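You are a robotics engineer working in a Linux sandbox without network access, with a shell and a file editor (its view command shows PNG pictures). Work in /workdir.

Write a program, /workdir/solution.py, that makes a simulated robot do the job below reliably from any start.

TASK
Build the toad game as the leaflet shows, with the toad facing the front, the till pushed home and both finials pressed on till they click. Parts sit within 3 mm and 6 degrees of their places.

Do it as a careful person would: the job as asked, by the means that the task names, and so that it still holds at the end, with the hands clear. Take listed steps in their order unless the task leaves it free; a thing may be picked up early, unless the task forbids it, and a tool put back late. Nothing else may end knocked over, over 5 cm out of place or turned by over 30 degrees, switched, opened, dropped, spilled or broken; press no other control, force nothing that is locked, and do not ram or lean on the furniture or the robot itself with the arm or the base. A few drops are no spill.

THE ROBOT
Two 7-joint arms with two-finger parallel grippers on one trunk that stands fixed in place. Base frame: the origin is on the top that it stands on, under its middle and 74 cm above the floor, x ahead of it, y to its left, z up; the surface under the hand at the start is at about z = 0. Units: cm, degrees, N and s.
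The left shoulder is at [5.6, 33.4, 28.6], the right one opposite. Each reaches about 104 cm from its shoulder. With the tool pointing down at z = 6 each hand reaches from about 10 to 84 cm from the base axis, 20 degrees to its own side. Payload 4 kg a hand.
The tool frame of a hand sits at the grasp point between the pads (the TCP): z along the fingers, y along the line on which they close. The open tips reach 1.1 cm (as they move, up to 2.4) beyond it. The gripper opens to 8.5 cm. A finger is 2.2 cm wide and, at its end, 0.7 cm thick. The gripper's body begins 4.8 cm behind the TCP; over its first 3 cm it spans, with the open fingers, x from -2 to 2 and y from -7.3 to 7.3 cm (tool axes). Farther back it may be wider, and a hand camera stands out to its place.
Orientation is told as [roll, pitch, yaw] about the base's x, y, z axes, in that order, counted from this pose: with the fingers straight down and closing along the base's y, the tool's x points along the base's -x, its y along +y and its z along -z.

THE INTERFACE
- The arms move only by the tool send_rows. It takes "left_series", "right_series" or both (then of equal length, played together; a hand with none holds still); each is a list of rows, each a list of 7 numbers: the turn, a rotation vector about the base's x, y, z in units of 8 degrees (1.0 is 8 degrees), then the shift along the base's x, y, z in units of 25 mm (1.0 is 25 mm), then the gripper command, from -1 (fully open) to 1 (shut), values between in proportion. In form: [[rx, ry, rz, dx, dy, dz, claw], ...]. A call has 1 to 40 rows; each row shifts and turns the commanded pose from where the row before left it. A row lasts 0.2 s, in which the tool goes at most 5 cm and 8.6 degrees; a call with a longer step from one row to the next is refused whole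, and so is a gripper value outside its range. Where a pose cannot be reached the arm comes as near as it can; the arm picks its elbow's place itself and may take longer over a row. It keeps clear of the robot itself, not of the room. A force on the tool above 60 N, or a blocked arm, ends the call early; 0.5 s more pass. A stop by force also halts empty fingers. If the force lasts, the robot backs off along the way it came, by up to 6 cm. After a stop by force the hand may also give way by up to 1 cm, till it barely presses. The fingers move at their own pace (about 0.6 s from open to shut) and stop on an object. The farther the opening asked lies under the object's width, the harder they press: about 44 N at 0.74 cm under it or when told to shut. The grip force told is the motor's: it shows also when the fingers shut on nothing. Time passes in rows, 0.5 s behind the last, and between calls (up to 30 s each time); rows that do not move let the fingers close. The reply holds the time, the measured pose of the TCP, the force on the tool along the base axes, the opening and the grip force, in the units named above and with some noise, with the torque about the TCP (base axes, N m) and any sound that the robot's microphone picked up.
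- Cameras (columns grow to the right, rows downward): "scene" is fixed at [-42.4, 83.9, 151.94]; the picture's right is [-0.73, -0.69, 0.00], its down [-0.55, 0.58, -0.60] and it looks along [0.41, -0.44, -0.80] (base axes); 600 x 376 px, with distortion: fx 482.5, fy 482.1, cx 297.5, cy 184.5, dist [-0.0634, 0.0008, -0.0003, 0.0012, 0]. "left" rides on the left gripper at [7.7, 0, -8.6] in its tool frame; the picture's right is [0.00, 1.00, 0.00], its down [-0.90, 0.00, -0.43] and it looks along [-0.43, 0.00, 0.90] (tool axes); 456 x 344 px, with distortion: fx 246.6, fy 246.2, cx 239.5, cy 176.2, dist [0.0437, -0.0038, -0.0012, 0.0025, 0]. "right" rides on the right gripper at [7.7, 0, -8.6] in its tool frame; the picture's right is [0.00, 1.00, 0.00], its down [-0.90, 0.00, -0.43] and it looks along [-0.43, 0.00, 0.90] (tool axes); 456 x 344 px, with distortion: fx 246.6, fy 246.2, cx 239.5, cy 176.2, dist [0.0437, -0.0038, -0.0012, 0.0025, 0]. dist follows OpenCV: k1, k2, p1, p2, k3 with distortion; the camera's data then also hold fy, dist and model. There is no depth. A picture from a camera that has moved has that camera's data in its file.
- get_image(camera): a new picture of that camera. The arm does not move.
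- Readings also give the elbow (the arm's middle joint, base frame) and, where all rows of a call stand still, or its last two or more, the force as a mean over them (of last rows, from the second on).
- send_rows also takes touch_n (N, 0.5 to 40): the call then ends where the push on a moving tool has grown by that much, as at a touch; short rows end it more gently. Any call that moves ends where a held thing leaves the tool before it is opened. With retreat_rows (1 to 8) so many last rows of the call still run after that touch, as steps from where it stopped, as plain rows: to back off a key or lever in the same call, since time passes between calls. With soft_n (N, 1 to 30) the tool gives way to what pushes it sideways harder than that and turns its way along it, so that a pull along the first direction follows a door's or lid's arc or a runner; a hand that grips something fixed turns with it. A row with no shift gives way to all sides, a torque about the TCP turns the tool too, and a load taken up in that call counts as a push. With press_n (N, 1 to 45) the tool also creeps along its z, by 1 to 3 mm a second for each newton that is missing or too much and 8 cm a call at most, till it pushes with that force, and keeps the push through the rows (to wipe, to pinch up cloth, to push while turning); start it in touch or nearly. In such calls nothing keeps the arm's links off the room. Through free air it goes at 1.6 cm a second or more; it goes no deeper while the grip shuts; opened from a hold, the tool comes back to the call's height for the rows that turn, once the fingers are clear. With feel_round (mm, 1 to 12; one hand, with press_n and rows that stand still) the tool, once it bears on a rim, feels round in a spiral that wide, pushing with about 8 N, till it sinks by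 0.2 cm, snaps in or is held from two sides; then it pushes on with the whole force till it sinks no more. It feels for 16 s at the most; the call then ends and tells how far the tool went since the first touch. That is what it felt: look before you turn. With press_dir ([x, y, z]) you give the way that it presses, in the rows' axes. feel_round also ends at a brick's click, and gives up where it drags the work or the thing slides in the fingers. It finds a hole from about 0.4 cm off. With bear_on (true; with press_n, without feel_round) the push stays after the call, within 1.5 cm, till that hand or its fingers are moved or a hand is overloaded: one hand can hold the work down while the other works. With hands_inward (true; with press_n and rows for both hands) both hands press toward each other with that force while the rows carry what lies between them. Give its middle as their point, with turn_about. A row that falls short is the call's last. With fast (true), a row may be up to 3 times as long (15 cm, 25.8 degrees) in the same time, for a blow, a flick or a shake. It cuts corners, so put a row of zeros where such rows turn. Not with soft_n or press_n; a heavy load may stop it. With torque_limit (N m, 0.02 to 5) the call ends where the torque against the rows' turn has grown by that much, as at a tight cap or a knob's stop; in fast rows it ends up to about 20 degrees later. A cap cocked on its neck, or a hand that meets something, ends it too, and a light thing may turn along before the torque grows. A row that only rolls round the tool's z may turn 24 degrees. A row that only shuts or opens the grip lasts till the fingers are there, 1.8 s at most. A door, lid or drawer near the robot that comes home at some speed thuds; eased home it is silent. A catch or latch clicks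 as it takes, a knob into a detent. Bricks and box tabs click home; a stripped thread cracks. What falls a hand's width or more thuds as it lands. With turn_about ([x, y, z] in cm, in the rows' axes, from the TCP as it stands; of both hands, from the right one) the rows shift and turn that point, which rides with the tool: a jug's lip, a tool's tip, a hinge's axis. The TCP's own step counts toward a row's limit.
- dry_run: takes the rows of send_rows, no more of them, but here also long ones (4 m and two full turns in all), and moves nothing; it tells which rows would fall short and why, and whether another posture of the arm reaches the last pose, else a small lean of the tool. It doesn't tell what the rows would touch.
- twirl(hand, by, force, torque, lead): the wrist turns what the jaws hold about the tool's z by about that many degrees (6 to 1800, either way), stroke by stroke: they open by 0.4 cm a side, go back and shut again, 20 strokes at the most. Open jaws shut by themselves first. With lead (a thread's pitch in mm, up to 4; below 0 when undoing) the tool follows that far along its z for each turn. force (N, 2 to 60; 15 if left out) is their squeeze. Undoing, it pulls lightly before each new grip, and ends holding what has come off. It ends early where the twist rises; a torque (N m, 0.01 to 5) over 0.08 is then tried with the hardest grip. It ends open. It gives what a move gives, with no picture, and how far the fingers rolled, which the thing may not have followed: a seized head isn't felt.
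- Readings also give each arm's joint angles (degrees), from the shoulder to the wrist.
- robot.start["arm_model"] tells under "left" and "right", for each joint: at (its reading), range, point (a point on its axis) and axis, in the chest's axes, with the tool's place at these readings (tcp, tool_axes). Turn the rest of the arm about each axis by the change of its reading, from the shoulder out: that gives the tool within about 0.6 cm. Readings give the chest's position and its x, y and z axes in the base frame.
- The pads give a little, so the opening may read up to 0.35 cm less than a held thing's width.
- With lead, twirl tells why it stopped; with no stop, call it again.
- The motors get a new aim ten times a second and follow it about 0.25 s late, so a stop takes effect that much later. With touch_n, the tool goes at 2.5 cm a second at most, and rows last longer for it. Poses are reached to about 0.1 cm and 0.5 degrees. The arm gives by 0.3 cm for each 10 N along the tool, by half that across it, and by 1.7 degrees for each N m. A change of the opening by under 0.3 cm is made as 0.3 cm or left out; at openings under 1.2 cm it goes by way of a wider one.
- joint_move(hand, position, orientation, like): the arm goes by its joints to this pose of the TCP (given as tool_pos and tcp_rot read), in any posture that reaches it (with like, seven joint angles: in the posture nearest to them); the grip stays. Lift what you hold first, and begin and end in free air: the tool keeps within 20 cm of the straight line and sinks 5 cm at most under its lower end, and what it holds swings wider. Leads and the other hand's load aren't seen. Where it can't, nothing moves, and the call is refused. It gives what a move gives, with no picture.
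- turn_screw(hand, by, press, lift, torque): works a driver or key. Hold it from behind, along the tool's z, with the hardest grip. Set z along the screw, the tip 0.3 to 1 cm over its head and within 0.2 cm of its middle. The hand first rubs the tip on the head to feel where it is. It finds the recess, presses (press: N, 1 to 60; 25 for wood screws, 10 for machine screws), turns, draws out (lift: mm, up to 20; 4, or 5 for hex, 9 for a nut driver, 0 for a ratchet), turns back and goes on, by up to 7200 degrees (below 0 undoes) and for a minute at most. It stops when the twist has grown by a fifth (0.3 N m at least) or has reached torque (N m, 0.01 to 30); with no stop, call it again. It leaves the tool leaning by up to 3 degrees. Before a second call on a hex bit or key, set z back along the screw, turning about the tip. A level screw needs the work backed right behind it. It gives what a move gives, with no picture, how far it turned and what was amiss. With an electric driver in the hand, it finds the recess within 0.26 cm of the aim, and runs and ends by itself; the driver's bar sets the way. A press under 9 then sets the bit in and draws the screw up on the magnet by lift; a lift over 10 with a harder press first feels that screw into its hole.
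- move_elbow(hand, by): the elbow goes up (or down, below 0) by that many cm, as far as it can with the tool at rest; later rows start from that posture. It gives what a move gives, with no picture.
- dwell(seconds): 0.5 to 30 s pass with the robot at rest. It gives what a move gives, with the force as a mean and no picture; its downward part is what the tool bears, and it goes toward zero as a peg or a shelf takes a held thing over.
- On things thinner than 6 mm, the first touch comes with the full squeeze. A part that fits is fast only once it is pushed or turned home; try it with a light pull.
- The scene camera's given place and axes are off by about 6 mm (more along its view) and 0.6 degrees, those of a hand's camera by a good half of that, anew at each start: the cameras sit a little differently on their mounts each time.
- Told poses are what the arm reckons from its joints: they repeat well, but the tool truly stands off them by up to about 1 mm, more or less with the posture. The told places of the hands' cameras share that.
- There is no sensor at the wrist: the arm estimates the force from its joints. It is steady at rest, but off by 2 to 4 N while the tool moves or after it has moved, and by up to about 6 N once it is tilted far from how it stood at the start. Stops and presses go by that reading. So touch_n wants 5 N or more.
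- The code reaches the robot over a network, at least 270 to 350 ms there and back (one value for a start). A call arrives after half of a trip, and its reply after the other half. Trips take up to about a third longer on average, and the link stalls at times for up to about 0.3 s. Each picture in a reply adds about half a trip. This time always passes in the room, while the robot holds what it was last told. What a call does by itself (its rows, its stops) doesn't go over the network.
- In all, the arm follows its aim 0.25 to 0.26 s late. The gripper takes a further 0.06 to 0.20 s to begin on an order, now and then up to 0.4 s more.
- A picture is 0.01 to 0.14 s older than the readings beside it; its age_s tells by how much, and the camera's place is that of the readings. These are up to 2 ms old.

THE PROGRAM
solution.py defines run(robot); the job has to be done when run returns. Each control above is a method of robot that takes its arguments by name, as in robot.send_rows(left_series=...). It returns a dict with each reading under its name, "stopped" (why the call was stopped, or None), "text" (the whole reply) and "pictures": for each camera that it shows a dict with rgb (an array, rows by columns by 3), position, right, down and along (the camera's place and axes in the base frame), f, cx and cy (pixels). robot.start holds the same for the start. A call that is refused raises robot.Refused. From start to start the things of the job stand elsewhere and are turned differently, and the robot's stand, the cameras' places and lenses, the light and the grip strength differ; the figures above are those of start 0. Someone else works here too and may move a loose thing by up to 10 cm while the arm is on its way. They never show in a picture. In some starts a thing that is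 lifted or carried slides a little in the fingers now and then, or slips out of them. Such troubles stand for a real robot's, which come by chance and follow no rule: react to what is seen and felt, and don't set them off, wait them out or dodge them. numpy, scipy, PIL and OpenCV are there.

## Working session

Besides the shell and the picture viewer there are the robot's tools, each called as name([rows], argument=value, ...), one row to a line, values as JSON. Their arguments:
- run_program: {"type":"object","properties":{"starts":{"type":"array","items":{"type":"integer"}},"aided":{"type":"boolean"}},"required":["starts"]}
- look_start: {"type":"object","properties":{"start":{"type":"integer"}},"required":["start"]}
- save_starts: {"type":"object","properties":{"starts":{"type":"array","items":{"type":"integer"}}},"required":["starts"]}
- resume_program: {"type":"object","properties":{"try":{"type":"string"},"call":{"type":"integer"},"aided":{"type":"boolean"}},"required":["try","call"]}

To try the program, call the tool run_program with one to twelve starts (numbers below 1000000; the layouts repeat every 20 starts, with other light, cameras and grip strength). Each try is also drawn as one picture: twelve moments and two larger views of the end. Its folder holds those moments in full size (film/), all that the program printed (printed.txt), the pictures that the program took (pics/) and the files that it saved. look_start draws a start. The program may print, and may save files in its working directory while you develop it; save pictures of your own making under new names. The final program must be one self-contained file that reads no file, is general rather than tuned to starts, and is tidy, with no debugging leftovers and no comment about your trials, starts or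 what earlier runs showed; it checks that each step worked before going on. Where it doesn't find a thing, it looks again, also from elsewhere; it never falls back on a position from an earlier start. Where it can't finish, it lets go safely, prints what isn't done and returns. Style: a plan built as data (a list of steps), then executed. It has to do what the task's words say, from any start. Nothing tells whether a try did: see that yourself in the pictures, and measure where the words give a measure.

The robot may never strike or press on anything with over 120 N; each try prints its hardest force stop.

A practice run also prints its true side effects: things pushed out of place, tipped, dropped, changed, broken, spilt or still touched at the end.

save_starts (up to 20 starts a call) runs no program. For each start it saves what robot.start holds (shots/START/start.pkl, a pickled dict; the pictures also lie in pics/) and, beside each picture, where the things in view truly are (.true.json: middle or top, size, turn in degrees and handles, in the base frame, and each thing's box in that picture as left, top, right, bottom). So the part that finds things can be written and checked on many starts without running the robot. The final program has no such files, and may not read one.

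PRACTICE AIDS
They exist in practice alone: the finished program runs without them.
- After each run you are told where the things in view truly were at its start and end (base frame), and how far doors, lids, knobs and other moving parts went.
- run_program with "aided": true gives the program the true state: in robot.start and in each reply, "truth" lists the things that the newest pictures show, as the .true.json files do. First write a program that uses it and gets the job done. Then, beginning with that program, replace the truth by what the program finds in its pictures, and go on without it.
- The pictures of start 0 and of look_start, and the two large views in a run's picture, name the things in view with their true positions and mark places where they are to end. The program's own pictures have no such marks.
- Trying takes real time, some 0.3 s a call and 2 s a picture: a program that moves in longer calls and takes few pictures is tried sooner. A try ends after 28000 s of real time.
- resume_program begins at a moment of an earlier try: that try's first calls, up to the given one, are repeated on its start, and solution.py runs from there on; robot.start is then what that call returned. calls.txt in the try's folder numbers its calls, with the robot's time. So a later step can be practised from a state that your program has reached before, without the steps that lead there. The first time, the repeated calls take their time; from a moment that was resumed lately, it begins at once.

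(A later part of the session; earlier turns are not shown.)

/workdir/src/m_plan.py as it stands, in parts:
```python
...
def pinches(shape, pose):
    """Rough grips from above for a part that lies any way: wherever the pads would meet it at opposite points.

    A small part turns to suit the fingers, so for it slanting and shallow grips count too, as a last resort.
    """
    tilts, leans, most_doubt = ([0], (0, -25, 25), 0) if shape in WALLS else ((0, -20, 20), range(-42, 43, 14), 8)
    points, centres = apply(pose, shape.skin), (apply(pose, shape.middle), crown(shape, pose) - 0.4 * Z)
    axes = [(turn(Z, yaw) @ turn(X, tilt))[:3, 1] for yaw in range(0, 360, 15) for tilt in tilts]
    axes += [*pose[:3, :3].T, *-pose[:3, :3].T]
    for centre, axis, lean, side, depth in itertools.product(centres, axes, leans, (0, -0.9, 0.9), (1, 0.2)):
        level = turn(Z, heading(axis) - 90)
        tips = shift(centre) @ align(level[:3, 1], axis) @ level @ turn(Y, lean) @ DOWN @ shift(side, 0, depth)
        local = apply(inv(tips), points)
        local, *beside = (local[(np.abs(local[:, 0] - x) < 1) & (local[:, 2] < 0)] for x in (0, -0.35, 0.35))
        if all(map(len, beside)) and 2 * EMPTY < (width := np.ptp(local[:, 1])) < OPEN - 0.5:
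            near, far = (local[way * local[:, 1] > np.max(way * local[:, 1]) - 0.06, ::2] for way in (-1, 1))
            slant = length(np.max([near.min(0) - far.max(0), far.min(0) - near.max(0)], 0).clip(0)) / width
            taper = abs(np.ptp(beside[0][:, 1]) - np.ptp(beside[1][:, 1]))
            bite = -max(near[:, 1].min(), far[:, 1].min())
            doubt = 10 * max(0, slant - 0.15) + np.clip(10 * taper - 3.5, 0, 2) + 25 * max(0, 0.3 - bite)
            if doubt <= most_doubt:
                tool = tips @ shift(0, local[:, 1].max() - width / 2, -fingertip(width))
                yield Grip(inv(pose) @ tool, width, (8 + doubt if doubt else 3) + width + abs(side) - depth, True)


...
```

run_program(starts=[199,182,189,186,180,181,183,184,188,194,195,197], aided=true)

```text
start 199: the program ran to its end; ended at 1440 s after 686 calls; force stops 0; side effects: none; picture: runs/037_start199/film.png
truly, at the start (base frame, cm): toad game cabinet middle [25.5, -5.5, 7.9], turned -116.0 degrees; back wall middle [34.0, 24.5, 5.0], turned 0.0 degrees; side wall middle [34.0, 19.0, 4.6], turned 0.0 degrees; side wall middle [34.0, 13.5, 4.6], turned 0.0 degrees; brass toad middle [37.0, -26.2, 3.5], turned -92.0 degrees; brass mill middle [43.4, -26.5, 1.9], turned -92.0 degrees; brass bridge middle [37.3, -33.4, 2.7], turned -2.0 degrees; brass bridge middle [37.4, -36.8, 2.7], turned -7.0 degrees; score till middle [28.7, -31.9, 2.3], turned -92.0 degrees; brass finial middle [42.8, -32.9, 1.9], turned -84.0 degrees; brass finial middle [43.0, -50.0, 1.1], turned -60.0 degrees; toad game leaflet middle [60.0, -31.6, 13.3], turned -90.0 degrees; brass parts board middle [35.2, -32.1, 1.0], turned -92.0 degrees; wall board rack middle [34.0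, 19.0, 1.1], turned -90.0 degrees
truly, at the end (base frame, cm): toad game cabinet middle [25.6, -5.5, 7.9], turned -116.0 degrees; back wall middle [32.6, -9.0, 11.2], turned 64.0 degrees; side wall middle [21.2, -14.5, 10.8], turned -26.0 degrees; side wall middle [29.9, 3.3, 10.8], turned -26.0 degrees; brass toad middle [27.7, -6.6, 9.1], turned -116.0 degrees; brass mill middle [21.4, -3.6, 8.8], turned -115.0 degrees; brass bridge middle [24.4, 1.7, 8.3], turned 65.0 degrees; brass bridge middle [19.1, -9.0, 8.3], turned 64.0 degrees; score till middle [19.0, -2.4, 2.9], turned -116.0 degrees; brass finial middle [37.0, -0.1, 16.6], turned 27.0 degrees; brass finial middle [28.3, -17.9, 16.6], turned -173.0 degrees; brass parts board middle [35.2, -32.1, 1.0], turned -92.0 degrees; toad game leaflet middle [60.0, -31.6, 13.3], turned -90.0 degrees
142 toad: dev drop
741 left finial: the fingers didn't get hold of the finial
810 left finial: dev drop
1095 right finial: dev drop
1440 The toad game is built.

start 182: the program ran to its end; ended at 963 s after 469 calls; force stops 0; side effects: none; picture: runs/037_start182/film.png
truly, at the start (base frame, cm): toad game cabinet middle [24.7, 15.4, 7.9], turned -174.0 degrees; back wall middle [29.0, 44.5, 5.0], turned 0.0 degrees; side wall middle [29.0, 39.0, 4.6], turned 0.0 degrees; side wall middle [29.0, 33.5, 4.6], turned 0.0 degrees; brass toad middle [30.9, -6.3, 3.5], turned -92.0 degrees; brass mill middle [37.3, -6.5, 1.9], turned -92.0 degrees; brass bridge middle [31.3, -13.5, 2.7], turned -2.0 degrees; brass bridge middle [32.0, -20.1, 2.7], turned 42.0 degrees; score till middle [22.7, -12.1, 2.3], turned -92.0 degrees; brass finial middle [37.4, -12.4, 1.9], turned 163.0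 degrees; brass finial middle [37.5, -19.5, 2.4], turned -92.0 degrees; wall board rack middle [29.0, 39.0, 1.1], turned -90.0 degrees; toad game leaflet middle [57.1, -19.0, 13.3], turned -88.0 degrees; brass parts board middle [29.2, -12.3, 1.0], turned -92.0 degrees
truly, at the end (base frame, cm): toad game cabinet middle [24.7, 15.4, 7.9], turned -174.0 degrees; back wall middle [25.5, 7.5, 11.2], turned 6.0 degrees; side wall middle [34.6, 16.3, 10.8], turned -85.0 degrees; side wall middle [14.8, 14.3, 10.8], turned -84.0 degrees; brass toad middle [24.9, 13.0, 9.1], turned -175.0 degrees; brass mill middle [24.2, 19.9, 8.8], turned -174.0 degrees; brass bridge middle [18.3, 19.0, 8.3], turned 6.0 degrees; brass bridge middle [30.3, 20.1, 8.3], turned -175.0 degrees; score till middle [23.9, 22.6, 2.9], turned -174.0 degrees; brass finial middle [15.6, 6.5, 16.6], turned -176.0 degrees; brass finial middle [35.3, 8.5, 16.6], turned 164.0 degrees; wall board rack middle [29.0, 38.9, 1.1], turned -90.0 degrees; dispenser bottle middle [51.0, -85.0, 50.9], turned -90.0 degrees
211 left bridge: dev drop
963 The toad game is built.

start 189: the program ran to its end; ended at 318 s after 140 calls; force stops 0; side effects: none; picture: runs/037_start189/film.png
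truly, at the start (base frame, cm): toad game cabinet middle [31.9, 0.4, 7.9], turned 5.0 degrees; back wall middle [29.0, 34.5, 5.0], turned 0.0 degrees; side wall middle [29.0, 29.0, 4.6], turned 0.0 degrees; side wall middle [29.0, 23.5, 4.6], turned 0.0 degrees; brass toad middle [31.1, -16.0, 3.5], turned -90.0 degrees; brass mill middle [37.5, -16.0, 1.9], turned -90.0 degrees; brass bridge middle [33.4, -23.2, 2.7], turned 108.0 degrees; brass bridge middle [31.7, -28.4, 2.7], turned 0.0 degrees; score till middle [23.0, -22.0, 2.3], turned -90.0 degrees; brass finial middle [37.5, -26.5, 1.9], turned -159.0 degrees; brass finial middle [37.7, -30.6, 2.0], turned 55.0 degrees; toad game leaflet middle [56.3, -22.2, 13.3], turned -89.0 degrees; brass parts board middle [29.5, -22.0, 1.0], turned -90.0 degrees
truly, at the end (base frame, cm): toad game cabinet middle [31.9, 0.4, 7.9], turned 5.0 degrees; back wall middle [29.0, 34.5, 5.0], turned 0.0 degrees; side wall middle [29.0, 29.0, 4.6], turned 0.0 degrees; side wall middle [29.0, 23.5, 4.6], turned 0.0 degrees; brass mill middle [32.3, -4.2, 8.8], turned -175.0 degrees; brass bridge middle [37.0, -10.3, 1.9], turned 109.0 degrees; brass bridge middle [26.2, -4.2, 8.3], turned -175.0 degrees; score till middle [23.0, -22.0, 2.3], turned -90.0 degrees; brass finial middle [37.4, -26.3, 1.9], turned 164.0 degrees; brass finial middle [37.9, -30.6, 1.9], turned 11.0 degrees; wall board rack middle [29.0, 29.0, 1.1], turned -90.0 degrees
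231 left bridge: dev drop
318 Giving up: zero-size array to reduction operation maximum which has no identity. Not done: right bridge, back wall, left wall, right wall, left finial, right finial, till.

start 186: the program ran to its end; ended at 3001 s after 1210 calls; force stops 0; side effects: none; picture: runs/037_start186/film.png
truly, at the start (base frame, cm): toad game cabinet middle [32.1, 9.0, 7.9], turned 178.0 degrees; back wall middle [34.0, 34.5, 5.0], turned 0.0 degrees; side wall middle [34.0, 29.0, 4.6], turned 0.0 degrees; side wall middle [34.0, 23.5, 4.6], turned 0.0 degrees; brass toad middle [37.7, -16.8, 3.5], turned -95.0 degrees; brass mill middle [44.1, -17.4, 1.9], turned -95.0 degrees; brass bridge middle [37.7, -24.0, 2.7], turned -5.0 degrees; brass bridge middle [36.9, -27.0, 2.7], turned -175.0 degrees; score till middle [29.1, -22.0, 2.3], turned -95.0 degrees; brass finial middle [43.8, -25.9, 2.4], turned -95.0 degrees; brass finial middle [43.4, -30.4, 2.4], turned -95.0 degrees; toad game leaflet middle [61.3, -24.8, 13.3], turned -91.0 degrees; brass parts board middle [35.6, -22.6, 1.0], turned -95.0 degrees; wall board rack middle [34.0, 29.0, 1.1], turned -90.0 degrees
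truly, at the end (base frame, cm): toad game cabinet middle [32.1, 9.0, 7.9], turned 178.0 degrees; back wall middle [31.8, 1.2, 11.2], turned -2.0 degrees; side wall middle [22.2, 9.3, 10.8], turned -92.0 degrees; side wall middle [42.0, 8.6, 10.8], turned -92.0 degrees; brass toad middle [32.0, 6.7, 9.1], turned 177.0 degrees; brass mill middle [32.2, 13.7, 8.8], turned 178.0 degrees; brass bridge middle [26.2, 13.4, 8.3], turned 177.0 degrees; brass bridge middle [38.2, 12.9, 8.3], turned -2.0 degrees; score till middle [29.0, -21.8, 2.3], turned -94.0 degrees; brass finial middle [41.6, 0.7, 16.6], turned -152.0 degrees; brass parts board middle [35.5, -22.4, 1.0], turned -94.0 degrees; toad game leaflet middle [61.3, -24.8, 13.3], turned -91.0 degrees; wall board rack middle [34.0, 29.2, 1.1], turned -90.0 degrees
258 left bridge: dev drop
386 right bridge: the fingers didn't get hold of the bridge
752 left finial: dev drop
794 left finial: the finial slipped out of the fingers
834 left finial: the fingers didn't get hold of the finial
896 left finial: the finial slipped out of the fingers
1183 left finial: the fingers didn't get hold of the finial
1856 left finial: dev drop
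3001 ^^^^^^^^^^
  File "solution.py", line 1782, in views_round
    return [self.view(arm, point - off * turn(Z, yaw)[:3, 0], height, yaw) for yaw in yaws]
            ~~~~~~~~~^^^^^^^^^^^^^^^^^^^^^^^^^^^^^^^^^^^^^^^^^^^^^^^^^^^^^
  File "solution.py", line 1779, in view
    return arm.look()
           ~~~~~~~~^^
  File "solution.py", line 2403, in dev_look
    v = _look(s); DEV['n'] += 1; v.number = DEV['n']; p = DEV['reply']['pictures'][s.side]; B = DEV['builder']
  File "solution.py", line 1320, in look
    return View(self.robot.get_image(camera=self.side)["pictures"][self.side], self.camera, self.gap, self.tool)
                ~~~~~~~~~~~~~~~~~~~~^^^^^^^^^^^^^^^^^^
  File "solution.py", line 2381, in f
    if DEV['clock'] - DEV['t0'] > MAX_CLOCK or DEV['n'] > MAX_LOOKS: raise Budget()
                                                                     ^^^^^^^^^^^^^^
<run_path>.Budget

start 180: the program ran to its end; ended at 1148 s after 548 calls; force stops 0; side effects: none; picture: runs/037_start180/film.png
truly, at the start (base frame, cm): toad game cabinet middle [30.1, 14.0, 7.9], turned 175.0 degrees; back wall middle [34.0, 44.5, 5.0], turned 0.0 degrees; side wall middle [34.0, 39.0, 4.6], turned 0.0 degrees; side wall middle [34.0, 33.5, 4.6], turned 0.0 degrees; brass toad middle [35.9, -7.6, 3.5], turned 39.0 degrees; brass mill middle [42.5, -6.0, 1.9], turned -90.0 degrees; brass bridge middle [36.7, -13.2, 2.7], turned 0.0 degrees; brass bridge middle [36.7, -18.4, 2.7], turned 0.0 degrees; score till middle [26.4, -11.4, 2.3], turned 179.0 degrees; brass finial middle [43.0, -14.5, 2.4], turned -90.0 degrees; brass finial middle [43.0, -19.0, 2.4], turned -90.0 degrees; toad game leaflet middle [58.9, -12.5, 13.3], turned -88.0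 degrees; brass parts board middle [34.5, -12.0, 1.0], turned -90.0 degrees; wall board rack middle [34.0, 39.0, 1.1], turned -90.0 degrees
truly, at the end (base frame, cm): toad game cabinet middle [30.1, 14.0, 7.9], turned 175.0 degrees; back wall middle [29.5, 6.1, 11.2], turned -5.0 degrees; side wall middle [20.2, 14.8, 10.8], turned -95.0 degrees; side wall middle [40.0, 13.0, 10.8], turned -95.0 degrees; brass toad middle [29.9, 11.6, 9.1], turned 175.0 degrees; brass mill middle [30.5, 18.5, 8.8], turned 175.0 degrees; brass bridge middle [24.6, 18.7, 8.3], turned 175.0 degrees; brass bridge middle [36.4, 17.6, 8.3], turned 175.0 degrees; score till middle [30.7, 21.3, 2.9], turned 175.0 degrees; brass finial middle [19.6, 7.0, 16.6], turned 85.0 degrees; brass finial middle [39.3, 5.2, 16.6], turned 23.0 degrees; wall board rack middle [34.0, 39.0, 1.1], turned -90.0 degrees
197 left bridge: dev drop
670 left finial: dev drop
871 right finial: dev drop
1148 The toad game is built.

start 181: the program ran to its end; ended at 1005 s after 502 calls; force stops 0; side effects: none; picture: runs/037_start181/film.png
truly, at the start (base frame, cm): toad game cabinet middle [37.2, 11.1, 7.9], turned 4.0 degrees; back wall middle [34.0, 39.5, 5.0], turned 0.0 degrees; side wall middle [34.0, 34.0, 4.6], turned 0.0 degrees; side wall middle [34.0, 28.5, 4.6], turned 0.0 degrees; brass toad middle [36.6, -10.9, 3.5], turned -86.0 degrees; brass mill middle [43.0, -10.5, 1.9], turned -86.0 degrees; brass bridge middle [37.7, -18.1, 2.7], turned 4.0 degrees; brass bridge middle [38.1, -23.3, 2.7], turned 4.0 degrees; score till middle [29.0, -17.5, 2.3], turned -86.0 degrees; brass finial middle [44.1, -18.9, 2.4], turned -86.0 degrees; brass finial middle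 [44.4, -23.4, 2.4], turned -86.0 degrees; toad game leaflet middle [60.9, -22.7, 13.3], turned -90.0 degrees; brass parts board middle [35.5, -17.0, 1.0], turned -86.0 degrees; wall board rack middle [34.0, 34.0, 1.1], turned -90.0 degrees
truly, at the end (base frame, cm): toad game cabinet middle [37.2, 11.1, 7.9], turned 3.0 degrees; back wall middle [36.8, 19.0, 11.2], turned 3.0 degrees; side wall middle [47.1, 11.8, 10.8], turned 93.0 degrees; side wall middle [27.3, 10.6, 10.8], turned 93.0 degrees; brass toad middle [37.0, 13.6, 9.1], turned 3.0 degrees; brass mill middle [37.5, 6.6, 8.8], turned -177.0 degrees; brass bridge middle [31.4, 6.6, 8.3], turned -176.0 degrees; brass bridge middle [43.5, 7.3, 8.3], turned -176.0 degrees; score till middle [37.7, 3.9, 2.9], turned 3.0 degrees; brass finial middle [26.9, 18.4, 16.6], turned -165.0 degrees; brass finial middle [46.6, 19.6, 16.6], turned -18.0 degrees; wall board rack middle [34.0, 33.9, 1.1], turned -90.0 degrees
177 mill: dev drop
624 right wall: it doesn't sit at the height of its seat
899 till: the fingers didn't get hold of the till
1004 The toad game is built.

start 183: the program ran to its end; ended at 1321 s after 508 calls; force stops 0; side effects: none; picture: runs/037_start183/film.png
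truly, at the start (base frame, cm): toad game cabinet middle [37.0, 8.6, 7.9], turned -15.0 degrees; back wall middle [34.0, 39.5, 5.0], turned 0.0 degrees; side wall middle [34.0, 34.0, 4.6], turned 0.0 degrees; side wall middle [34.0, 28.5, 4.6], turned 0.0 degrees; brass toad middle [36.1, -11.0, 3.5], turned -90.0 degrees; brass mill middle [42.5, -11.0, 1.9], turned -90.0 degrees; brass bridge middle [36.7, -18.2, 2.7], turned 0.0 degrees; brass bridge middle [35.2, -25.5, 2.7], turned -11.0 degrees; score till middle [25.9, -15.6, 2.3], turned 102.0 degrees; brass finial middle [41.8, -18.1, 1.9], turned -98.0 degrees; brass finial middle [43.0, -24.0, 2.4], turned -90.0 degrees; toad game leaflet middle [59.9, -27.3, 13.3], turned -90.0 degrees; brass parts board middle [34.5, -17.0, 1.0], turned -90.0 degrees; wall board rack middle [34.0, 34.0, 1.1], turned -90.0 degrees
truly, at the end (base frame, cm): toad game cabinet middle [37.0, 8.6, 7.9], turned -15.0 degrees; back wall middle [39.1, 16.2, 11.2], turned -15.0 degrees; side wall middle [27.4, 11.2, 10.8], turned 75.0 degrees; side wall middle [37.2, 19.9, 0.4], turned 7.0 degrees; brass toad middle [37.6, 10.9, 9.1], turned -16.0 degrees; brass mill middle [35.7, 4.2, 8.8], turned 165.0 degrees; brass bridge middle [30.0, 6.1, 8.3], turned -15.0 degrees; brass bridge middle [41.6, 3.0, 8.3], turned -15.0 degrees; score till middle [25.9, -15.6, 2.3], turned 102.0 degrees; brass finial middle [42.0, -18.1, 1.9], turned -59.0 degrees; brass finial middle [43.0, -24.0, 2.4], turned -90.0 degrees; wall board rack middle [34.0, 34.1, 1.1], turned -90.0 degrees; toad game leaflet middle [59.9, -27.3, 13.3], turned -90.0 degrees
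92 toad: dev drop
457 left wall: the side wall slipped out of the fingers
607 right wall: the side wall slipped out of the fingers
641 right wall: the part can't be reached
669 right wall: the part can't be reached
697 right wall: the part can't be reached
725 right wall: the part can't be reached
753 right wall: the part can't be reached
794 right wall: the part can't be reached
832 right wall: the part can't be reached
860 right wall: the part can't be reached
888 right wall: the part can't be reached
916 right wall: the part can't be reached
948 right wall: the part can't be reached
976 right wall: the part can't be reached
1016 right wall: the part can't be reached
1053 right wall: the part can't be reached
1082 right wall: the part can't be reached
1110 right wall: the part can't be reached
1138 right wall: the part can't be reached
1166 right wall: the part can't be reached
1194 right wall: the part can't be reached
1222 right wall: the part can't be reached
1250 right wall: the part can't be reached
1278 right wall: the part can't be reached
1306 right wall: the part can't be reached
1321 Giving up: no progress with the right wall. Not done: right wall, left finial, right finial, till.

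start 184: the program ran to its end; ended at 767 s after 410 calls; force stops 0; side effects: none; picture: runs/037_start184/film.png
truly, at the start (base frame, cm): toad game cabinet middle [29.3, 4.8, 7.9], turned 173.0 degrees; back wall middle [34.0, 34.5, 5.0], turned 0.0 degrees; side wall middle [34.0, 29.0, 4.6], turned 0.0 degrees; side wall middle [34.0, 23.5, 4.6], turned 0.0 degrees; brass toad middle [36.9, -15.6, 3.5], turned -89.0 degrees; brass mill middle [43.3, -15.4, 1.9], turned -89.0 degrees; brass bridge middle [37.7, -22.8, 2.7], turned 1.0 degrees; brass bridge middle [37.8, -28.0, 2.7], turned 1.0 degrees; score till middle [29.0, -21.8, 2.3], turned -89.0 degrees; brass finial middle [44.0, -23.9, 2.4], turned -89.0 degrees; brass finial middle [44.1, -28.4, 2.4], turned -89.0 degrees; toad game leaflet middle [59.6, -22.7, 13.3], turned -91.0 degrees; brass parts board middle [35.5, -21.6, 1.0], turned -89.0 degrees; wall board rack middle [34.0, 29.0, 1.1], turned -90.0 degrees
truly, at the end (base frame, cm): toad game cabinet middle [29.3, 4.8, 7.9], turned 173.0 degrees; back wall middle [28.3, -3.1, 11.2], turned 173.0 degrees; side wall middle [19.5, 6.0, 10.8], turned -97.0 degrees; side wall middle [39.1, 3.5, 10.8], turned -97.0 degrees; brass toad middle [29.0, 2.4, 9.1], turned 173.0 degrees; brass mill middle [29.8, 9.4, 8.8], turned -7.0 degrees; brass bridge middle [35.7, 8.2, 8.3], turned 173.0 degrees; brass bridge middle [23.9, 9.7, 8.3], turned 173.0 degrees; score till middle [30.2, 12.0, 2.9], turned 173.0 degrees; brass finial middle [38.1, -4.3, 16.6], turned -7.0 degrees; brass finial middle [18.5, -1.9, 16.6], turned 59.0 degrees; wall board rack middle [34.0, 29.1, 1.1], turned -90.0 degrees
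767 The toad game is built.

start 188: the program ran to its end; ended at 856 s after 462 calls; force stops 0; side effects: none; picture: runs/037_start188/film.png
truly, at the start (base frame, cm): toad game cabinet middle [31.3, 6.6, 7.9], turned -93.0 degrees; back wall middle [34.0, 34.5, 5.0], turned 0.0 degrees; side wall middle [34.0, 29.0, 4.6], turned 0.0 degrees; side wall middle [34.0, 23.5, 4.6], turned 0.0 degrees; brass toad middle [35.4, -16.9, 3.5], turned -91.0 degrees; brass mill middle [41.8, -17.0, 1.9], turned -91.0 degrees; brass bridge middle [35.9, -24.1, 2.7], turned -1.0 degrees; brass bridge middle [35.8, -29.3, 2.7], turned -1.0 degrees; score till middle [27.2, -22.7, 2.3], turned -91.0 degrees; brass finial middle [42.2, -25.5, 2.4], turned -91.0 degrees; brass finial middle [42.1, -30.0, 2.4], turned -91.0 degrees; toad game leaflet middle [60.2, -30.5, 13.3], turned -95.0 degrees; wall board rack middle [34.0, 29.0, 1.1], turned -90.0 degrees; brass parts board middle [33.7, -22.8, 1.0], turned -91.0 degrees
truly, at the end (base frame, cm): toad game cabinet middle [31.3, 6.6, 7.9], turned -93.0 degrees; back wall middle [39.1, 6.2, 11.2], turned 87.0 degrees; side wall middle [30.8, -3.3, 10.8], turned -3.0 degrees; side wall middle [31.9, 16.5, 10.8], turned -3.0 degrees; brass toad middle [33.7, 6.5, 9.1], turned -93.0 degrees; brass mill middle [26.7, 6.9, 8.8], turned -93.0 degrees; brass bridge middle [27.4, 12.8, 8.3], turned -93.0 degrees; brass bridge middle [26.7, 0.9, 8.3], turned 87.0 degrees; score till middle [24.0, 7.1, 2.9], turned -93.0 degrees; brass finial middle [39.7, 16.1, 16.6], turned 32.0 degrees; brass finial middle [38.6, -3.7, 16.6], turned 112.0 degrees; wall board rack middle [34.0, 28.8, 1.1], turned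 -90.0 degrees; toad game leaflet middle [60.2, -30.5, 13.3], turned -95.0 degrees; brass parts board middle [33.7, -22.8, 1.0], turned -91.0 degrees
194 left bridge: the bridge slipped out of the fingers
735 till: the till slipped out of the fingers
856 The toad game is built.

start 194: the program ran to its end; ended at 1045 s after 541 calls; force stops 0; side effects: none; picture: runs/037_start194/film.png
truly, at the start (base frame, cm): toad game cabinet middle [30.7, -1.0, 7.9], turned -167.0 degrees; back wall middle [29.0, 29.5, 5.0], turned 0.0 degrees; side wall middle [29.0, 24.0, 4.6], turned 0.0 degrees; side wall middle [29.0, 18.5, 4.6], turned 0.0 degrees; brass toad middle [31.9, -21.1, 3.5], turned -88.0 degrees; brass mill middle [38.3, -20.9, 1.9], turned -88.0 degrees; brass bridge middle [32.7, -28.3, 2.7], turned 2.0 degrees; brass bridge middle [32.9, -33.5, 2.7], turned 2.0 degrees; score till middle [24.0, -27.3, 2.3], turned -88.0 degrees; brass finial middle [39.1, -29.4, 2.4], turned -88.0 degrees; brass finial middle [39.2, -33.9, 2.4], turned -88.0 degrees; toad game leaflet middle [55.6, -27.2, 13.3], turned -91.0 degrees; brass parts board middle [30.5, -27.1, 1.0], turned -88.0 degrees
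truly, at the end (base frame, cm): toad game cabinet middle [30.7, -1.0, 7.9], turned -167.0 degrees; back wall middle [32.6, -8.8, 11.2], turned 13.0 degrees; side wall middle [21.1, -3.4, 10.8], turned -77.0 degrees; side wall middle [40.4, 1.2, 10.8], turned -77.0 degrees; brass toad middle [31.3, -3.4, 9.1], turned -166.0 degrees; brass mill middle [29.6, 3.4, 8.8], turned -166.0 degrees; brass bridge middle [23.9, 1.7, 8.3], turned -167.0 degrees; brass bridge middle [35.5, 4.5, 8.3], turned -167.0 degrees; score till middle [29.1, 6.1, 2.9], turned -167.0 degrees; brass finial middle [42.2, -6.4, 16.6], turned -35.0 degrees; brass finial middle [22.9, -11.0, 16.6], turned -86.0 degrees; toad game leaflet middle [55.6, -27.2, 13.3], turned -91.0 degrees; brass parts board middle [30.5, -27.1, 1.0], turned -88.0 degrees; wall board rack middle [29.0, 24.0, 1.1], turned -90.0 degrees
225 left bridge: dev drop
646 left finial: dev drop
820 right finial: dev drop
1044 The toad game is built.

start 195: the program ran to its end; ended at 3001 s after 1161 calls; force stops 0; side effects: none; picture: runs/037_start195/film.png
truly, at the start (base frame, cm): toad game cabinet middle [32.2, 4.3, 7.9], turned -21.0 degrees; back wall middle [34.0, 34.5, 5.0], turned 0.0 degrees; side wall middle [34.0, 29.0, 4.6], turned 0.0 degrees; side wall middle [34.0, 23.5, 4.6], turned 0.0 degrees; brass toad middle [36.9, -17.3, 3.5], turned -90.0 degrees; brass mill middle [43.3, -17.4, 1.9], turned -90.0 degrees; brass bridge middle [37.4, -24.5, 2.7], turned 0.0 degrees; brass bridge middle [37.4, -29.7, 2.7], turned 0.0 degrees; score till middle [26.9, -24.3, 2.3], turned 10.0 degrees; brass finial middle [43.7, -25.9, 2.4], turned -90.0 degrees; brass finial middle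 [44.8, -32.0, 2.1], turned -80.0 degrees; toad game leaflet middle [60.1, -27.4, 13.3], turned -96.0 degrees; brass parts board middle [35.2, -23.3, 1.0], turned -90.0 degrees; wall board rack middle [34.0, 29.0, 1.1], turned -90.0 degrees
truly, at the end (base frame, cm): toad game cabinet middle [32.3, 4.4, 7.9], turned -21.0 degrees; back wall middle [35.1, 11.7, 11.2], turned -21.0 degrees; side wall middle [41.5, 0.9, 10.8], turned 69.0 degrees; side wall middle [23.1, 7.9, 10.8], turned 69.0 degrees; brass toad middle [33.1, 6.6, 9.1], turned -21.0 degrees; brass mill middle [30.6, 0.0, 8.8], turned -22.0 degrees; brass bridge middle [25.2, 2.5, 8.3], turned -21.0 degrees; brass bridge middle [36.4, -1.7, 8.3], turned 159.0 degrees; score till middle [26.9, -24.3, 2.3], turned 10.0 degrees; brass finial middle [25.9, 15.3, 16.6], turned 22.0 degrees; wall board rack middle [34.0, 29.0, 1.1], turned -90.0 degrees; toad game leaflet middle [60.2, -27.5, 13.3], turned -95.0 degrees; brass parts board middle [35.2, -23.3, 1.0], turned -90.0 degrees
124 toad: dev drop
633 left finial: dev drop
803 right finial: a part isn't where it was seen
852 right finial: the finial slipped out of the fingers
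3001  self.transit(arm, overhead(point, height, yaw))
    ~~~~~~~~~~~~^^^^^^^^^^^^^^^^^^^^^^^^^^^^^^^^^^^
  File "solution.py", line 2510, in dev_transit
    _transit(s, arm, goal)
    ~~~~~~~~^^^^^^^^^^^^^^
  File "solution.py", line 1736, in transit
    easy = arm.play(rise + path[1:]) and not arm.cramped(posture)
           ~~~~~~~~^^^^^^^^^^^^^^^^^
  File "solution.py", line 2391, in dev_play
    try: ok = _play(s, poses, **o)
              ~~~~~^^^^^^^^^^^^^^^
  File "solution.py", line 1346, in play
    self.read(self.robot.send_rows(**{f"{self.side}_series": rows}, **options), chunk[-1])
              ~~~~~~~~~~~~~~~~~~~~^^^^^^^^^^^^^^^^^^^^^^^^^^^^^^^^^^^^^^^^^^^^
  File "solution.py", line 2381, in f
    if DEV['clock'] - DEV['t0'] > MAX_CLOCK or DEV['n'] > MAX_LOOKS: raise Budget()
                                                                     ^^^^^^^^^^^^^^
<run_path>.Budget

start 197: the program ran to its end; ended at 545 s after 225 calls; force stops 0; side effects: none; picture: runs/037_start197/film.png
truly, at the start (base frame, cm): toad game cabinet middle [30.8, -1.7, 7.9], turned -96.0 degrees; back wall middle [34.0, 29.5, 5.0], turned 0.0 degrees; side wall middle [34.0, 24.0, 4.6], turned 0.0 degrees; side wall middle [34.0, 18.5, 4.6], turned 0.0 degrees; brass toad middle [36.1, -21.0, 3.5], turned -90.0 degrees; brass mill middle [42.5, -21.0, 1.9], turned -90.0 degrees; brass bridge middle [38.2, -27.3, 2.7], turned -6.0 degrees; brass bridge middle [36.7, -33.4, 2.7], turned 0.0 degrees; score till middle [28.0, -27.0, 2.3], turned -90.0 degrees; brass finial middle [43.0, -29.5, 2.4], turned -90.0 degrees; brass finial middle [43.0, -34.0, 2.4], turned -90.0 degrees; toad game leaflet middle [58.8, -36.7, 13.3], turned -91.0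 degrees; brass parts board middle [34.5, -27.0, 1.0], turned -90.0 degrees; wall board rack middle [34.0, 24.0, 1.1], turned -90.0 degrees
truly, at the end (base frame, cm): toad game cabinet middle [30.8, -1.7, 7.9], turned -96.0 degrees; back wall middle [34.0, 29.5, 5.0], turned 0.0 degrees; side wall middle [34.0, 24.0, 4.6], turned 0.0 degrees; side wall middle [34.0, 18.5, 4.6], turned 0.0 degrees; brass toad middle [33.2, -1.9, 9.1], turned -96.0 degrees; brass mill middle [26.2, -1.2, 8.8], turned 85.0 degrees; brass bridge middle [42.5, -4.0, 1.8], turned 143.0 degrees; brass bridge middle [27.1, 4.7, 8.3], turned -95.0 degrees; score till middle [28.0, -27.0, 2.3], turned -90.0 degrees; brass finial middle [43.0, -29.5, 2.4], turned -90.0 degrees; brass finial middle [43.0, -34.0, 2.4], turned -90.0 degrees; toad game leaflet middle [58.8, -36.7, 13.3], turned -91.0 degrees; brass parts board middle [34.5, -27.0, 1.0], turned -90.0 degrees; wall board rack middle [34.0, 24.0, 1.1], turned -90.0 degrees
228 left bridge: dev drop
336 right bridge: the bridge can't be brought on as it is held
418 right bridge: the bridge slipped out of the fingers
545 Giving up: zero-size array to reduction operation maximum which has no identity. Not done: right bridge, back wall, left wall, right wall, left finial, right finial, till.
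```

```bash
cd /workdir && cp tmp/final_023.py solution.py && sed -i 's/if all(map(len, beside)) and 2/if all(map(len, [local, *beside])) and 2/' src/m_plan.py && grep -n "all(map" src/m_plan.py; for s in 195 186 183; do echo == $s; grep -n "SAY\|PICK\|FOUND\|DROP" runs/037_start$s/log.txt | cut -c1-200 | tail -14; done
```

```text
56:        if all(map(len, [local, *beside])) and 2 * EMPTY < (width := np.ptp(local[:, 1])) < OPEN - 0.5:
== 195
450:629#315 DROP side finial [11.0 -11.5 3.2]
453:633#317 SAY left finial: dev drop
467:652#325 FOUND finial [39.2 -9.2 1.6] tilt 0 level true [([39.3, -9.2, 1.6], 0, 7.0)]
468:652#325 PICK finial right g [16] 1.1 rough cost 8.1 open 2.7 [44.9 -32.0 1.9] level lean 11
494:694#345 PICK finial right g [4] 2.4 rough cost 5.0 open 4.0 [38.7 -40.3 1.1] level lean 36
518:735#363 PICK finial right g [0] 2.4  cost 1.7 open 4.0 [38.8 -41.4 1.6] level lean 0
564:794#399    salvage DROP salvage ('right', np.float64(4.4)) (3.5s)
565:794#399 PICK finial right g [] 1.8071379661749987 rough cost 4.4 open 3.4 [39.2 -9.2 1.6] level lean 14
570:803#402 SAY right finial: a part isn't where it was seen
584:823#410 FOUND finial [39.2 -9.2 1.6] tilt 0 level true [([39.3, -9.2, 1.6], 0, 7.0)]
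585:823#410    salvage DROP salvage ('right', np.float64(4.4)) (3.8s)
586:823#410 PICK finial right g [] 1.8070343928513068 rough cost 4.4 open 3.4 [39.2 -9.2 1.6] level lean 14
601:852#423 SAY right finial: the finial slipped out of the fingers
1673:3001#1162 SAY  self.transit(arm, overhead(point, height, yaw))
== 186
765:1140#524    salvage DROP salvage ('left', np.float64(5.9)) (6.5s)
766:1140#524 PICK finial left g [] 1.8236552312120367 rough cost 5.9 open 3.4 [21.6 -1.2 1.8]  lean 28
785:1183#540 SAY left finial: the fingers didn't get hold of the finial
800:1206#548 FOUND finial [21.6 -0.7 1.6] tilt 0 level true [([21.7, -0.9, 1.6], 0, -56.0)]
938:1483#644    salvage DROP salvage ('left', np.float64(7.9)) (7.1s)
939:1483#644 PICK finial left g [] 1.8065164367971782 rough cost 7.9 open 2.1 [21.6 -0.7 1.6] level lean 24
1113:1814#765 PICK finial left g [0] 2.4  cost 1.4 open 4.0 [39.0 -7.9 1.6] level lean 0
1129:1851#780 DROP deck finial [5.2 -0.1 11.7]
1132:1856#782 SAY left finial: dev drop
1157:1899#794 FOUND finial [25.1 9.1 7.8] tilt 84  true [([25.1, 9.1, 7.8], 81, 84.0)]
1293:2168#887 PICK finial right g [17] 1.1 rough cost 9.1 open 2.7 [25.1 9.1 7.8]  lean 15
1469:2484#1008 PICK finial left g [5] 2.4 rough cost 6.0 open 4.0 [51.0 7.9 1.1] level lean 36
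1645:2812#1128 PICK finial right g [0] 2.4  cost 1.4 open 4.0 [51.9 8.6 1.6] level lean 0
1755:3001#1211 SAY ^^^^^^^^^^
== 183
827:1222#482 SAY right wall: the part can't be reached
841:1250#490 FOUND side wall [37.0 19.8 0.4] tilt 90 level true [([37.2, 19.9, 0.4], 90, 7.0)]
842:1250#490    salvage DROP salvage None 
843:1250#490    dragging DROP drag None 
844:1250#490 SAY right wall: the part can't be reached
859:1278#498 FOUND side wall [36.9 19.7 0.4] tilt 90 level true [([37.2, 19.9, 0.4], 90, 7.0)]
860:1278#498    salvage DROP salvage None 
861:1278#498    dragging DROP drag None 
862:1278#498 SAY right wall: the part can't be reached
879:1306#506 FOUND side wall [37.1 21.8 0.4] tilt 90 level true [([37.2, 19.9, 0.4], 90, 7.0)]
880:1306#506    salvage DROP salvage None 
881:1306#506    dragging DROP drag None 
882:1306#506 SAY right wall: the part can't be reached
884:1321#508 SAY Giving up: no progress with the right wall. Not done: right wall, left finial, right finial, till.
```

```bash
cd /workdir && cat src/e_scene.py
```

```text
# ---------------------------------------------------------------------------
# What is on the table
# ---------------------------------------------------------------------------

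class Thing:
    """A part or a piece of the furnishing, and where it was last seen. It is level if it lies in one of its rests."""

    def __init__(self, kind, pose, level=True):
        self.kind, self.shape, self.pose, self.level, self.lost = kind, kind.shape, pose, level, False

    def __iter__(self):
        return iter((self.shape, self.pose))

    @property
    def middle(self):
        return apply(self.pose, self.shape.middle)

    def lies_as(self, other, distance=0.5, angle=20):
        return self.kind is other.kind and any(
            within(self.pose @ twin, other.pose, distance, angle) for twin in self.kind.twins)


class Fitted(Thing):
    """A part in its seat: it goes where the cabinet goes. It isn't fast while it still needs a push."""

    def __init__(self, kind, seat, cabinet, fast=True):
        self.kind, self.shape, self.seat, self.cabinet, self.fast = kind, kind.shape, seat, cabinet, fast

    @property
    def pose(self):
        return self.cabinet.pose @ self.seat


def solids_of(bodies, above=-np.inf, colours=()):
    """The solids that may hide a thing, since they reach above some height, or pass for it by their colour."""
    return [patch for patch in patches(bodies)
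            if patch.normal is None and (patch.points[:, 2].max() > above or patch.colour in colours)]


def best_match(evidence, group, poses, colours, span):
    return max((evidence.match(group, pose, colours, span) for pose in poses), key=lambda match: match.score)


def sharpen(kind, group, match, views, solids, turns):
    """Searches finely round a rough match."""
    radius = kind.shape.radius
    for span in (0.3 * radius, 0.1 * radius):
        middle = apply(match.pose, kind.shape.middle)
        evidence = Evidence(views, solids, middle, 2 * radius, min(0.25, radius / 22))
        poses = [about(middle, turn(Z, angle)) @ match.pose for angle in turns]
        match, turns = best_match(evidence, group, poses, kind.colours, span), np.divide(turns, 3)
    return match


def resting_poses(kind, views, solids, place):
    """For each way in which a part can rest, the few headings near a place that explain the most pixels."""
    group, radius = [Body(kind.shape, SAME)], kind.shape.radius
    for rotation, period in kind.rests:
        rest = resting(kind.shape, rotation)
        evidence = Evidence(views, solids, place + apply(rest, kind.shape.middle), 2.5 * radius + 2, radius / 12)
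        matches = [evidence.match(group, shift(place) @ turn(Z, angle) @ rest, kind.colours, 2 + radius / 4)
                   for angle in range(0, period, 15)]
        scores = np.array([match.score for match in matches])
        peaks = scores >= np.maximum(np.maximum(np.roll(scores, 1), np.roll(scores, -1)), 0.8 * scores.max())
        for index in sorted(np.flatnonzero(peaks), key=lambda index: -scores[index])[:3]:
            if matches[index].share > 0.1:
                yield sharpen(kind, group, matches[index], views, solids, (-10, -5, 0, 5, 10)).pose


def tumbled_poses(kind, views, solids, place):
    """Poses near a place, turned any way and at any height, that explain its pixels; bred from random ones."""
    shape, random = kind.shape, np.random.default_rng(0)
    levels = [Evidence(views, solids, place + height * Z, shape.radius + 2, 0.3) for height in np.arange(0.5, 9, 0.5)]
    middle = max(levels, key=lambda level: level.accord(kind.colours[0])).middle
    floor = place[2] - 2.2 * (place[2] == DECK and shape.radius < 4)    # small parts sink into the deck's holes
    evidence = Evidence(views, solids, middle, 2.5 * shape.radius + 2, shape.radius / 16)

    def matched(pose, span):
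        return evidence.match([Body(shape, SAME)], raised_clear(shape, pose, floor), kind.colours, span)

    turns = Rotation.random(500, random_state=random).as_rotvec(degrees=True)
    found = [matched(shift(middle) @ turn(vector) @ shift(-shape.middle), 2 + shape.radius / 4) for vector in turns]
    for count, spread in (32, 12), (16, 7), (10, 4), (8, 2):
        found = sorted(found, key=lambda match: -match.score)[:count]
        for number, _ in itertools.product(range(count), range(15)):
            change = spread * random.normal(size=6) * (0, 0, shape.radius / 60, 1, 1, 1)
            trial = matched(nudged(Body(shape, found[number].pose), change), 0.2 * shape.radius)
            found[number] = max(found[number], trial, key=lambda match: match.score)
    return [match.pose for match in found if match.share > 0.2]


def raised_clear(shape, pose, ground):
    return shift(0, 0, max(0, ground - lowest(shape, pose))) @ pose


def grounded(shape, pose, others):
    """Pictures tell a height badly: this lets a body down, or up, onto what lies just under it."""
    poses = [shift(0, 0, lift) @ pose for lift in np.arange(-1, 1.01, 0.05)]
    free = np.array([min(clearance([Body(shape, pose)], others, 0.1), lowest(shape, pose)) for pose in poses])
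    first = np.argmax(free > min(free[-1], 0) - 0.04)
    return poses[first] if first else pose


Guess = namedtuple("Guess", "merit support part")


class Scene:
    """The furnishing, the loose parts and the parts already fitted to the cabinet."""

    def __init__(self):
        self.furnishing, self.loose, self.fitted = {}, [], {}
        self.misses, self.mistakes = [], []     # where hands failed; where parts turned out not to be

    @contextmanager
    def attempt(self, arm, tool):
        """Keeps a hand's pose on record unless all goes well there, so that other ways are tried next."""
        self.misses.append((arm, tool))
        yield
        self.misses.pop()

    @property
    def cabinet(self):
        return self.furnishing["cabinet"].pose

    def game(self):
        """The cabinet and what is fitted to it, in the cabinet's frame."""
        return [Body(CABINET, SAME)] + [Body(part.shape, part.seat) for part in self.fitted.values()]

    def bodies(self, *without):
        things = [*self.furnishing.values(), *self.loose, *self.fitted.values()]
        return [Body(*thing) for thing in things if thing not in without]

    def ground(self, point):
        """Height of what a part would stand on here."""
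        tops = [0.0]
        for name, top in ("board", 0.8), ("rack", 0.8), ("cabinet", DECK):
            if name in self.furnishing:
                shape, pose = self.furnishing[name]
                if np.all(np.abs(apply(inv(pose), point)[:2]) < shape.corners.max(0)[:2]):
                    tops.append(top)
        return max(tops)

    def missing(self):
        known = [part.kind.name for part in [*self.loose, *self.fitted.values()]]
        return [kind for name, kind in KINDS.items() if known.count(name) < kind.count]

    def agreement(self, thing, views, span=0.5):
        """How well the views bear out that a thing is still where it was."""
        radius = thing.shape.radius
        others = solids_of(self.bodies(thing), lowest(*thing) + 1, thing.kind.colours)
        evidence = Evidence(views, others, thing.middle, 2 * radius, min(0.25, radius / 22))
        return evidence.match([Body(thing.shape, SAME)], thing.pose, thing.kind.colours, span)

    def gone(self, thing, views):
        """Whether the views show its place, and there neither its colour nor its edges."""
        match = self.agreement(thing, views)
        return match.seen > 0.5 and match.share < 0 and match.share + 2 * settle(
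            thing, views, (0.15, 0.15, 0.05, 0, 0, 3), self.bodies(thing), (3, 1.5))[1].support < 0

    def offsets(self, views):
        """How far to the side of its seat the views show each fitted part, in the cabinet's frame."""
        def placing(number, index, values):
            errors, shifts = values[:6 * len(views)].reshape(-1, 6), values[6 * len(views):].reshape(-1, 2)
            return shown(views[number], errors[number]) @ self.cabinet @ shift(*shifts[index], 0) @ game[index].pose

        game, things = self.game(), [self.furnishing["cabinet"], *self.fitted.values()]
        sightings = [Sighting(thing.shape, view, partial(placing, number, index), view.hand + self.bodies(thing))
                     for number, view in enumerate(views) for index, thing in enumerate(things)]
        found = measure(sightings, [0.15] * 6 * len(views) + [0, 0] + [0.25, 0.25] * len(self.fitted))
        return dict(zip(self.fitted, found.values[6 * len(views) + 2:].reshape(-1, 2)))

    def seat_part(self, name, part, seat, fast):
        self.loose.remove(part)
        self.fitted[name] = Fitted(part.kind, seat, self.furnishing["cabinet"], fast)

    def unseat(self, name):
        part = self.fitted.pop(name)
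        self.loose.append(Thing(part.kind, part.pose))
        self.loose[-1].lost = True

    def find_furnishing(self, kind, views):
        """Searches the whole table for the cabinet, a tray or the leaflet; gives the score of the find, or 0."""
        if kind.shape is CABINET:
            group, solids = self.game(), solids_of(self.loose, DECK)
            if any(part.shape in WALLS for part in self.fitted.values()):       # the walls tint the deck
                kind = replace(kind, colours=["red", "brass", "dark", "green"])
        else:
            group = [Body(kind.shape, SAME)]
            solids = solids_of(self.bodies(self.furnishing.get(kind.name)), 2.5, kind.colours)
        x = 58 if kind.shape is LEAFLET else 33
        evidence = Evidence(views, solids, (x, 0, kind.shape.middle[2]), (50, 80), 0.7)
        poses = [shift(x, 0, 0) @ turn(Z, angle) @ rest for rest, span in kind.rests for angle in range(0, span, 10)]
        match = best_match(evidence, group, poses, kind.colours, (20, 50))
        flips = [match, match._replace(pose=match.pose @ HALF_TURN)][:1 + (kind.shape is CABINET)]
        match = max((sharpen(kind, group, flip, views, solids, (-6, -3, 0, 3, 6)) for flip in flips),
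                    key=lambda flip: flip.score)
        if match.share < 0.05 or match.seen < 0.3:
            return 0
        rim_near = kind.shape is BOARD and match.pose[0, 1] < 0
        thing = self.furnishing.setdefault(kind.name, Thing(kind, SAME))
        thing.pose, thing.lost = match.pose @ HALF_TURN if rim_near else match.pose, False
        return match.score

    def find_trays(self, views):
        """The two trays look alike, so each gets the first choice once, and the better outcome counts."""
        others, outcomes = {name: thing for name, thing in self.furnishing.items() if name not in TRAYS}, []
        for names in itertools.permutations(TRAYS):
            self.furnishing = dict(others)
            outcomes.append((sum(self.find_furnishing(FURNISHING[name], views) for name in names), self.furnishing))
        self.furnishing = max(outcomes, key=lambda outcome: outcome[0])[1]

    def revise(self, kind, views):
        """Searches anew for a tray or the leaflet that isn't known, or whose place shows without its edges."""
        thing = self.furnishing.get(kind.name)
        if not thing:
            self.find_furnishing(kind, views)
        elif self.agreement(thing, views).seen > 0.6:
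            support = self.refine(thing, views)
            before = thing.pose
            if support < 0.55 and self.find_furnishing(kind, views) and self.refine(thing, views) < support + 0.2:
                thing.pose = before

    def find_parts(self, views, around, fallen=False):
        """Searches round a place for the parts whose whereabouts aren't known, the best fits first.

        Parts that have fallen may also lie in their seats, or aslant on other things.
        """
        for colour in "red", "brass":
            while wanted := [kind for kind in self.missing() if kind.colours[0] == colour]:
                spots = self.spots(views, colour, around)[:2 * len(wanted) + 3]
                guesses = self.guesses(resting_poses, wanted, views, spots)
                guesses += [self.guess(part, views) for part in self.in_seats() if fallen and part.kind in wanted]
                if fallen and not any(guess.support > 0.7 and guess.merit > 0 for guess in guesses):
                    guesses += self.guesses(tumbled_poses, wanted, views, spots[:2])
                count = len(self.loose)
                for merit, _, part in sorted(guesses, key=lambda guess: -guess.merit):
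                    if part.kind in self.missing() and self.guess(part, views).merit > 0.6 * merit > 0:
                        self.loose.append(part)
                if len(self.loose) == count:
                    break

    def in_seats(self):
        """Parts as they would lie in the seats that count as empty; walls may also have caught on the way down."""
        return [Thing(step.kind, self.cabinet @ shift(0, 0, rise) @ step.seat, not rise) for step in PLAN
                for rise in ((0, 2) if step.kind.shape in WALLS else (0,)) if step.name not in self.fitted]

    def guesses(self, poses, kinds, views, spots):
        """Rates the poses found at some spots; one that reaches into the cabinet is less likely."""
        def depth(part):
            return -clearance([part], [Body(CABINET, self.cabinet)], 0)

        parts = [Thing(kind, pose, poses is resting_poses) for spot in spots for kind in kinds
                 for pose in poses(kind, views, *spot)]
        guesses = [self.guess(part, views) for part in parts if depth(part) < 0.6]
        return [guess._replace(merit=guess.merit * min(1, 1.15 - 0.6 * depth(guess.part))) for guess in guesses]

    def guess(self, part, views):
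        """Rates a part's pose by the pixels that it explains and by how well its edges fit."""
        support = self.refine(part, views) - (0 if part.level else 0.08)
        match = self.agreement(part, views)
        free = clearance([part], [*self.loose, *self.fitted.values()], 0.1) > -0.45
        likely = free and match.seen > 0.5 and support > 0.2 and support + match.share > 0.72
        errors = sum(part.lies_as(other) for other in self.mistakes)
        return Guess(match.score * support * likely * 0.85 ** errors, support, part)

    def spots(self, views, colour, around):
        """Places with pixels of a colour that nothing known explains, each with the solids that may hide it."""
        found = []
        for level in 0, DECK:
            solids = solids_of(self.bodies(), level + 1, [colour]) + solids_of(self.loose)
            for place in Evidence(views, solids, (*around[:2], level + 2), 22, 0.25).blobs(colour, 1):
                if abs(self.ground(place) - level) < 1:
                    found.append((solids, np.r_[place[:2], self.ground(place)]))
        return found

    def refine(self, thing, views):
        """Brings a thing's pose in line with its edges; gives how well they support it."""
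        others, starts = self.bodies(thing), [(thing.pose, 0)]
        if not thing.level and len(views) > 1:
            afloat = settle(thing, views, (0.4, 0.4, 0.4, 8, 8, 8), others)[0]
            starts = [(grounded(thing.shape, afloat, others), 0), (afloat, 0.1)]
        fits = [(*settle(Body(thing.shape, pose), views, (0.4, 0.4, 0, 0, 0, 10), others), doubt)
                for pose, doubt in starts]
        thing.pose, found, doubt = max(fits, key=lambda fit: fit[1].support - fit[2])
        return found.support - doubt
```

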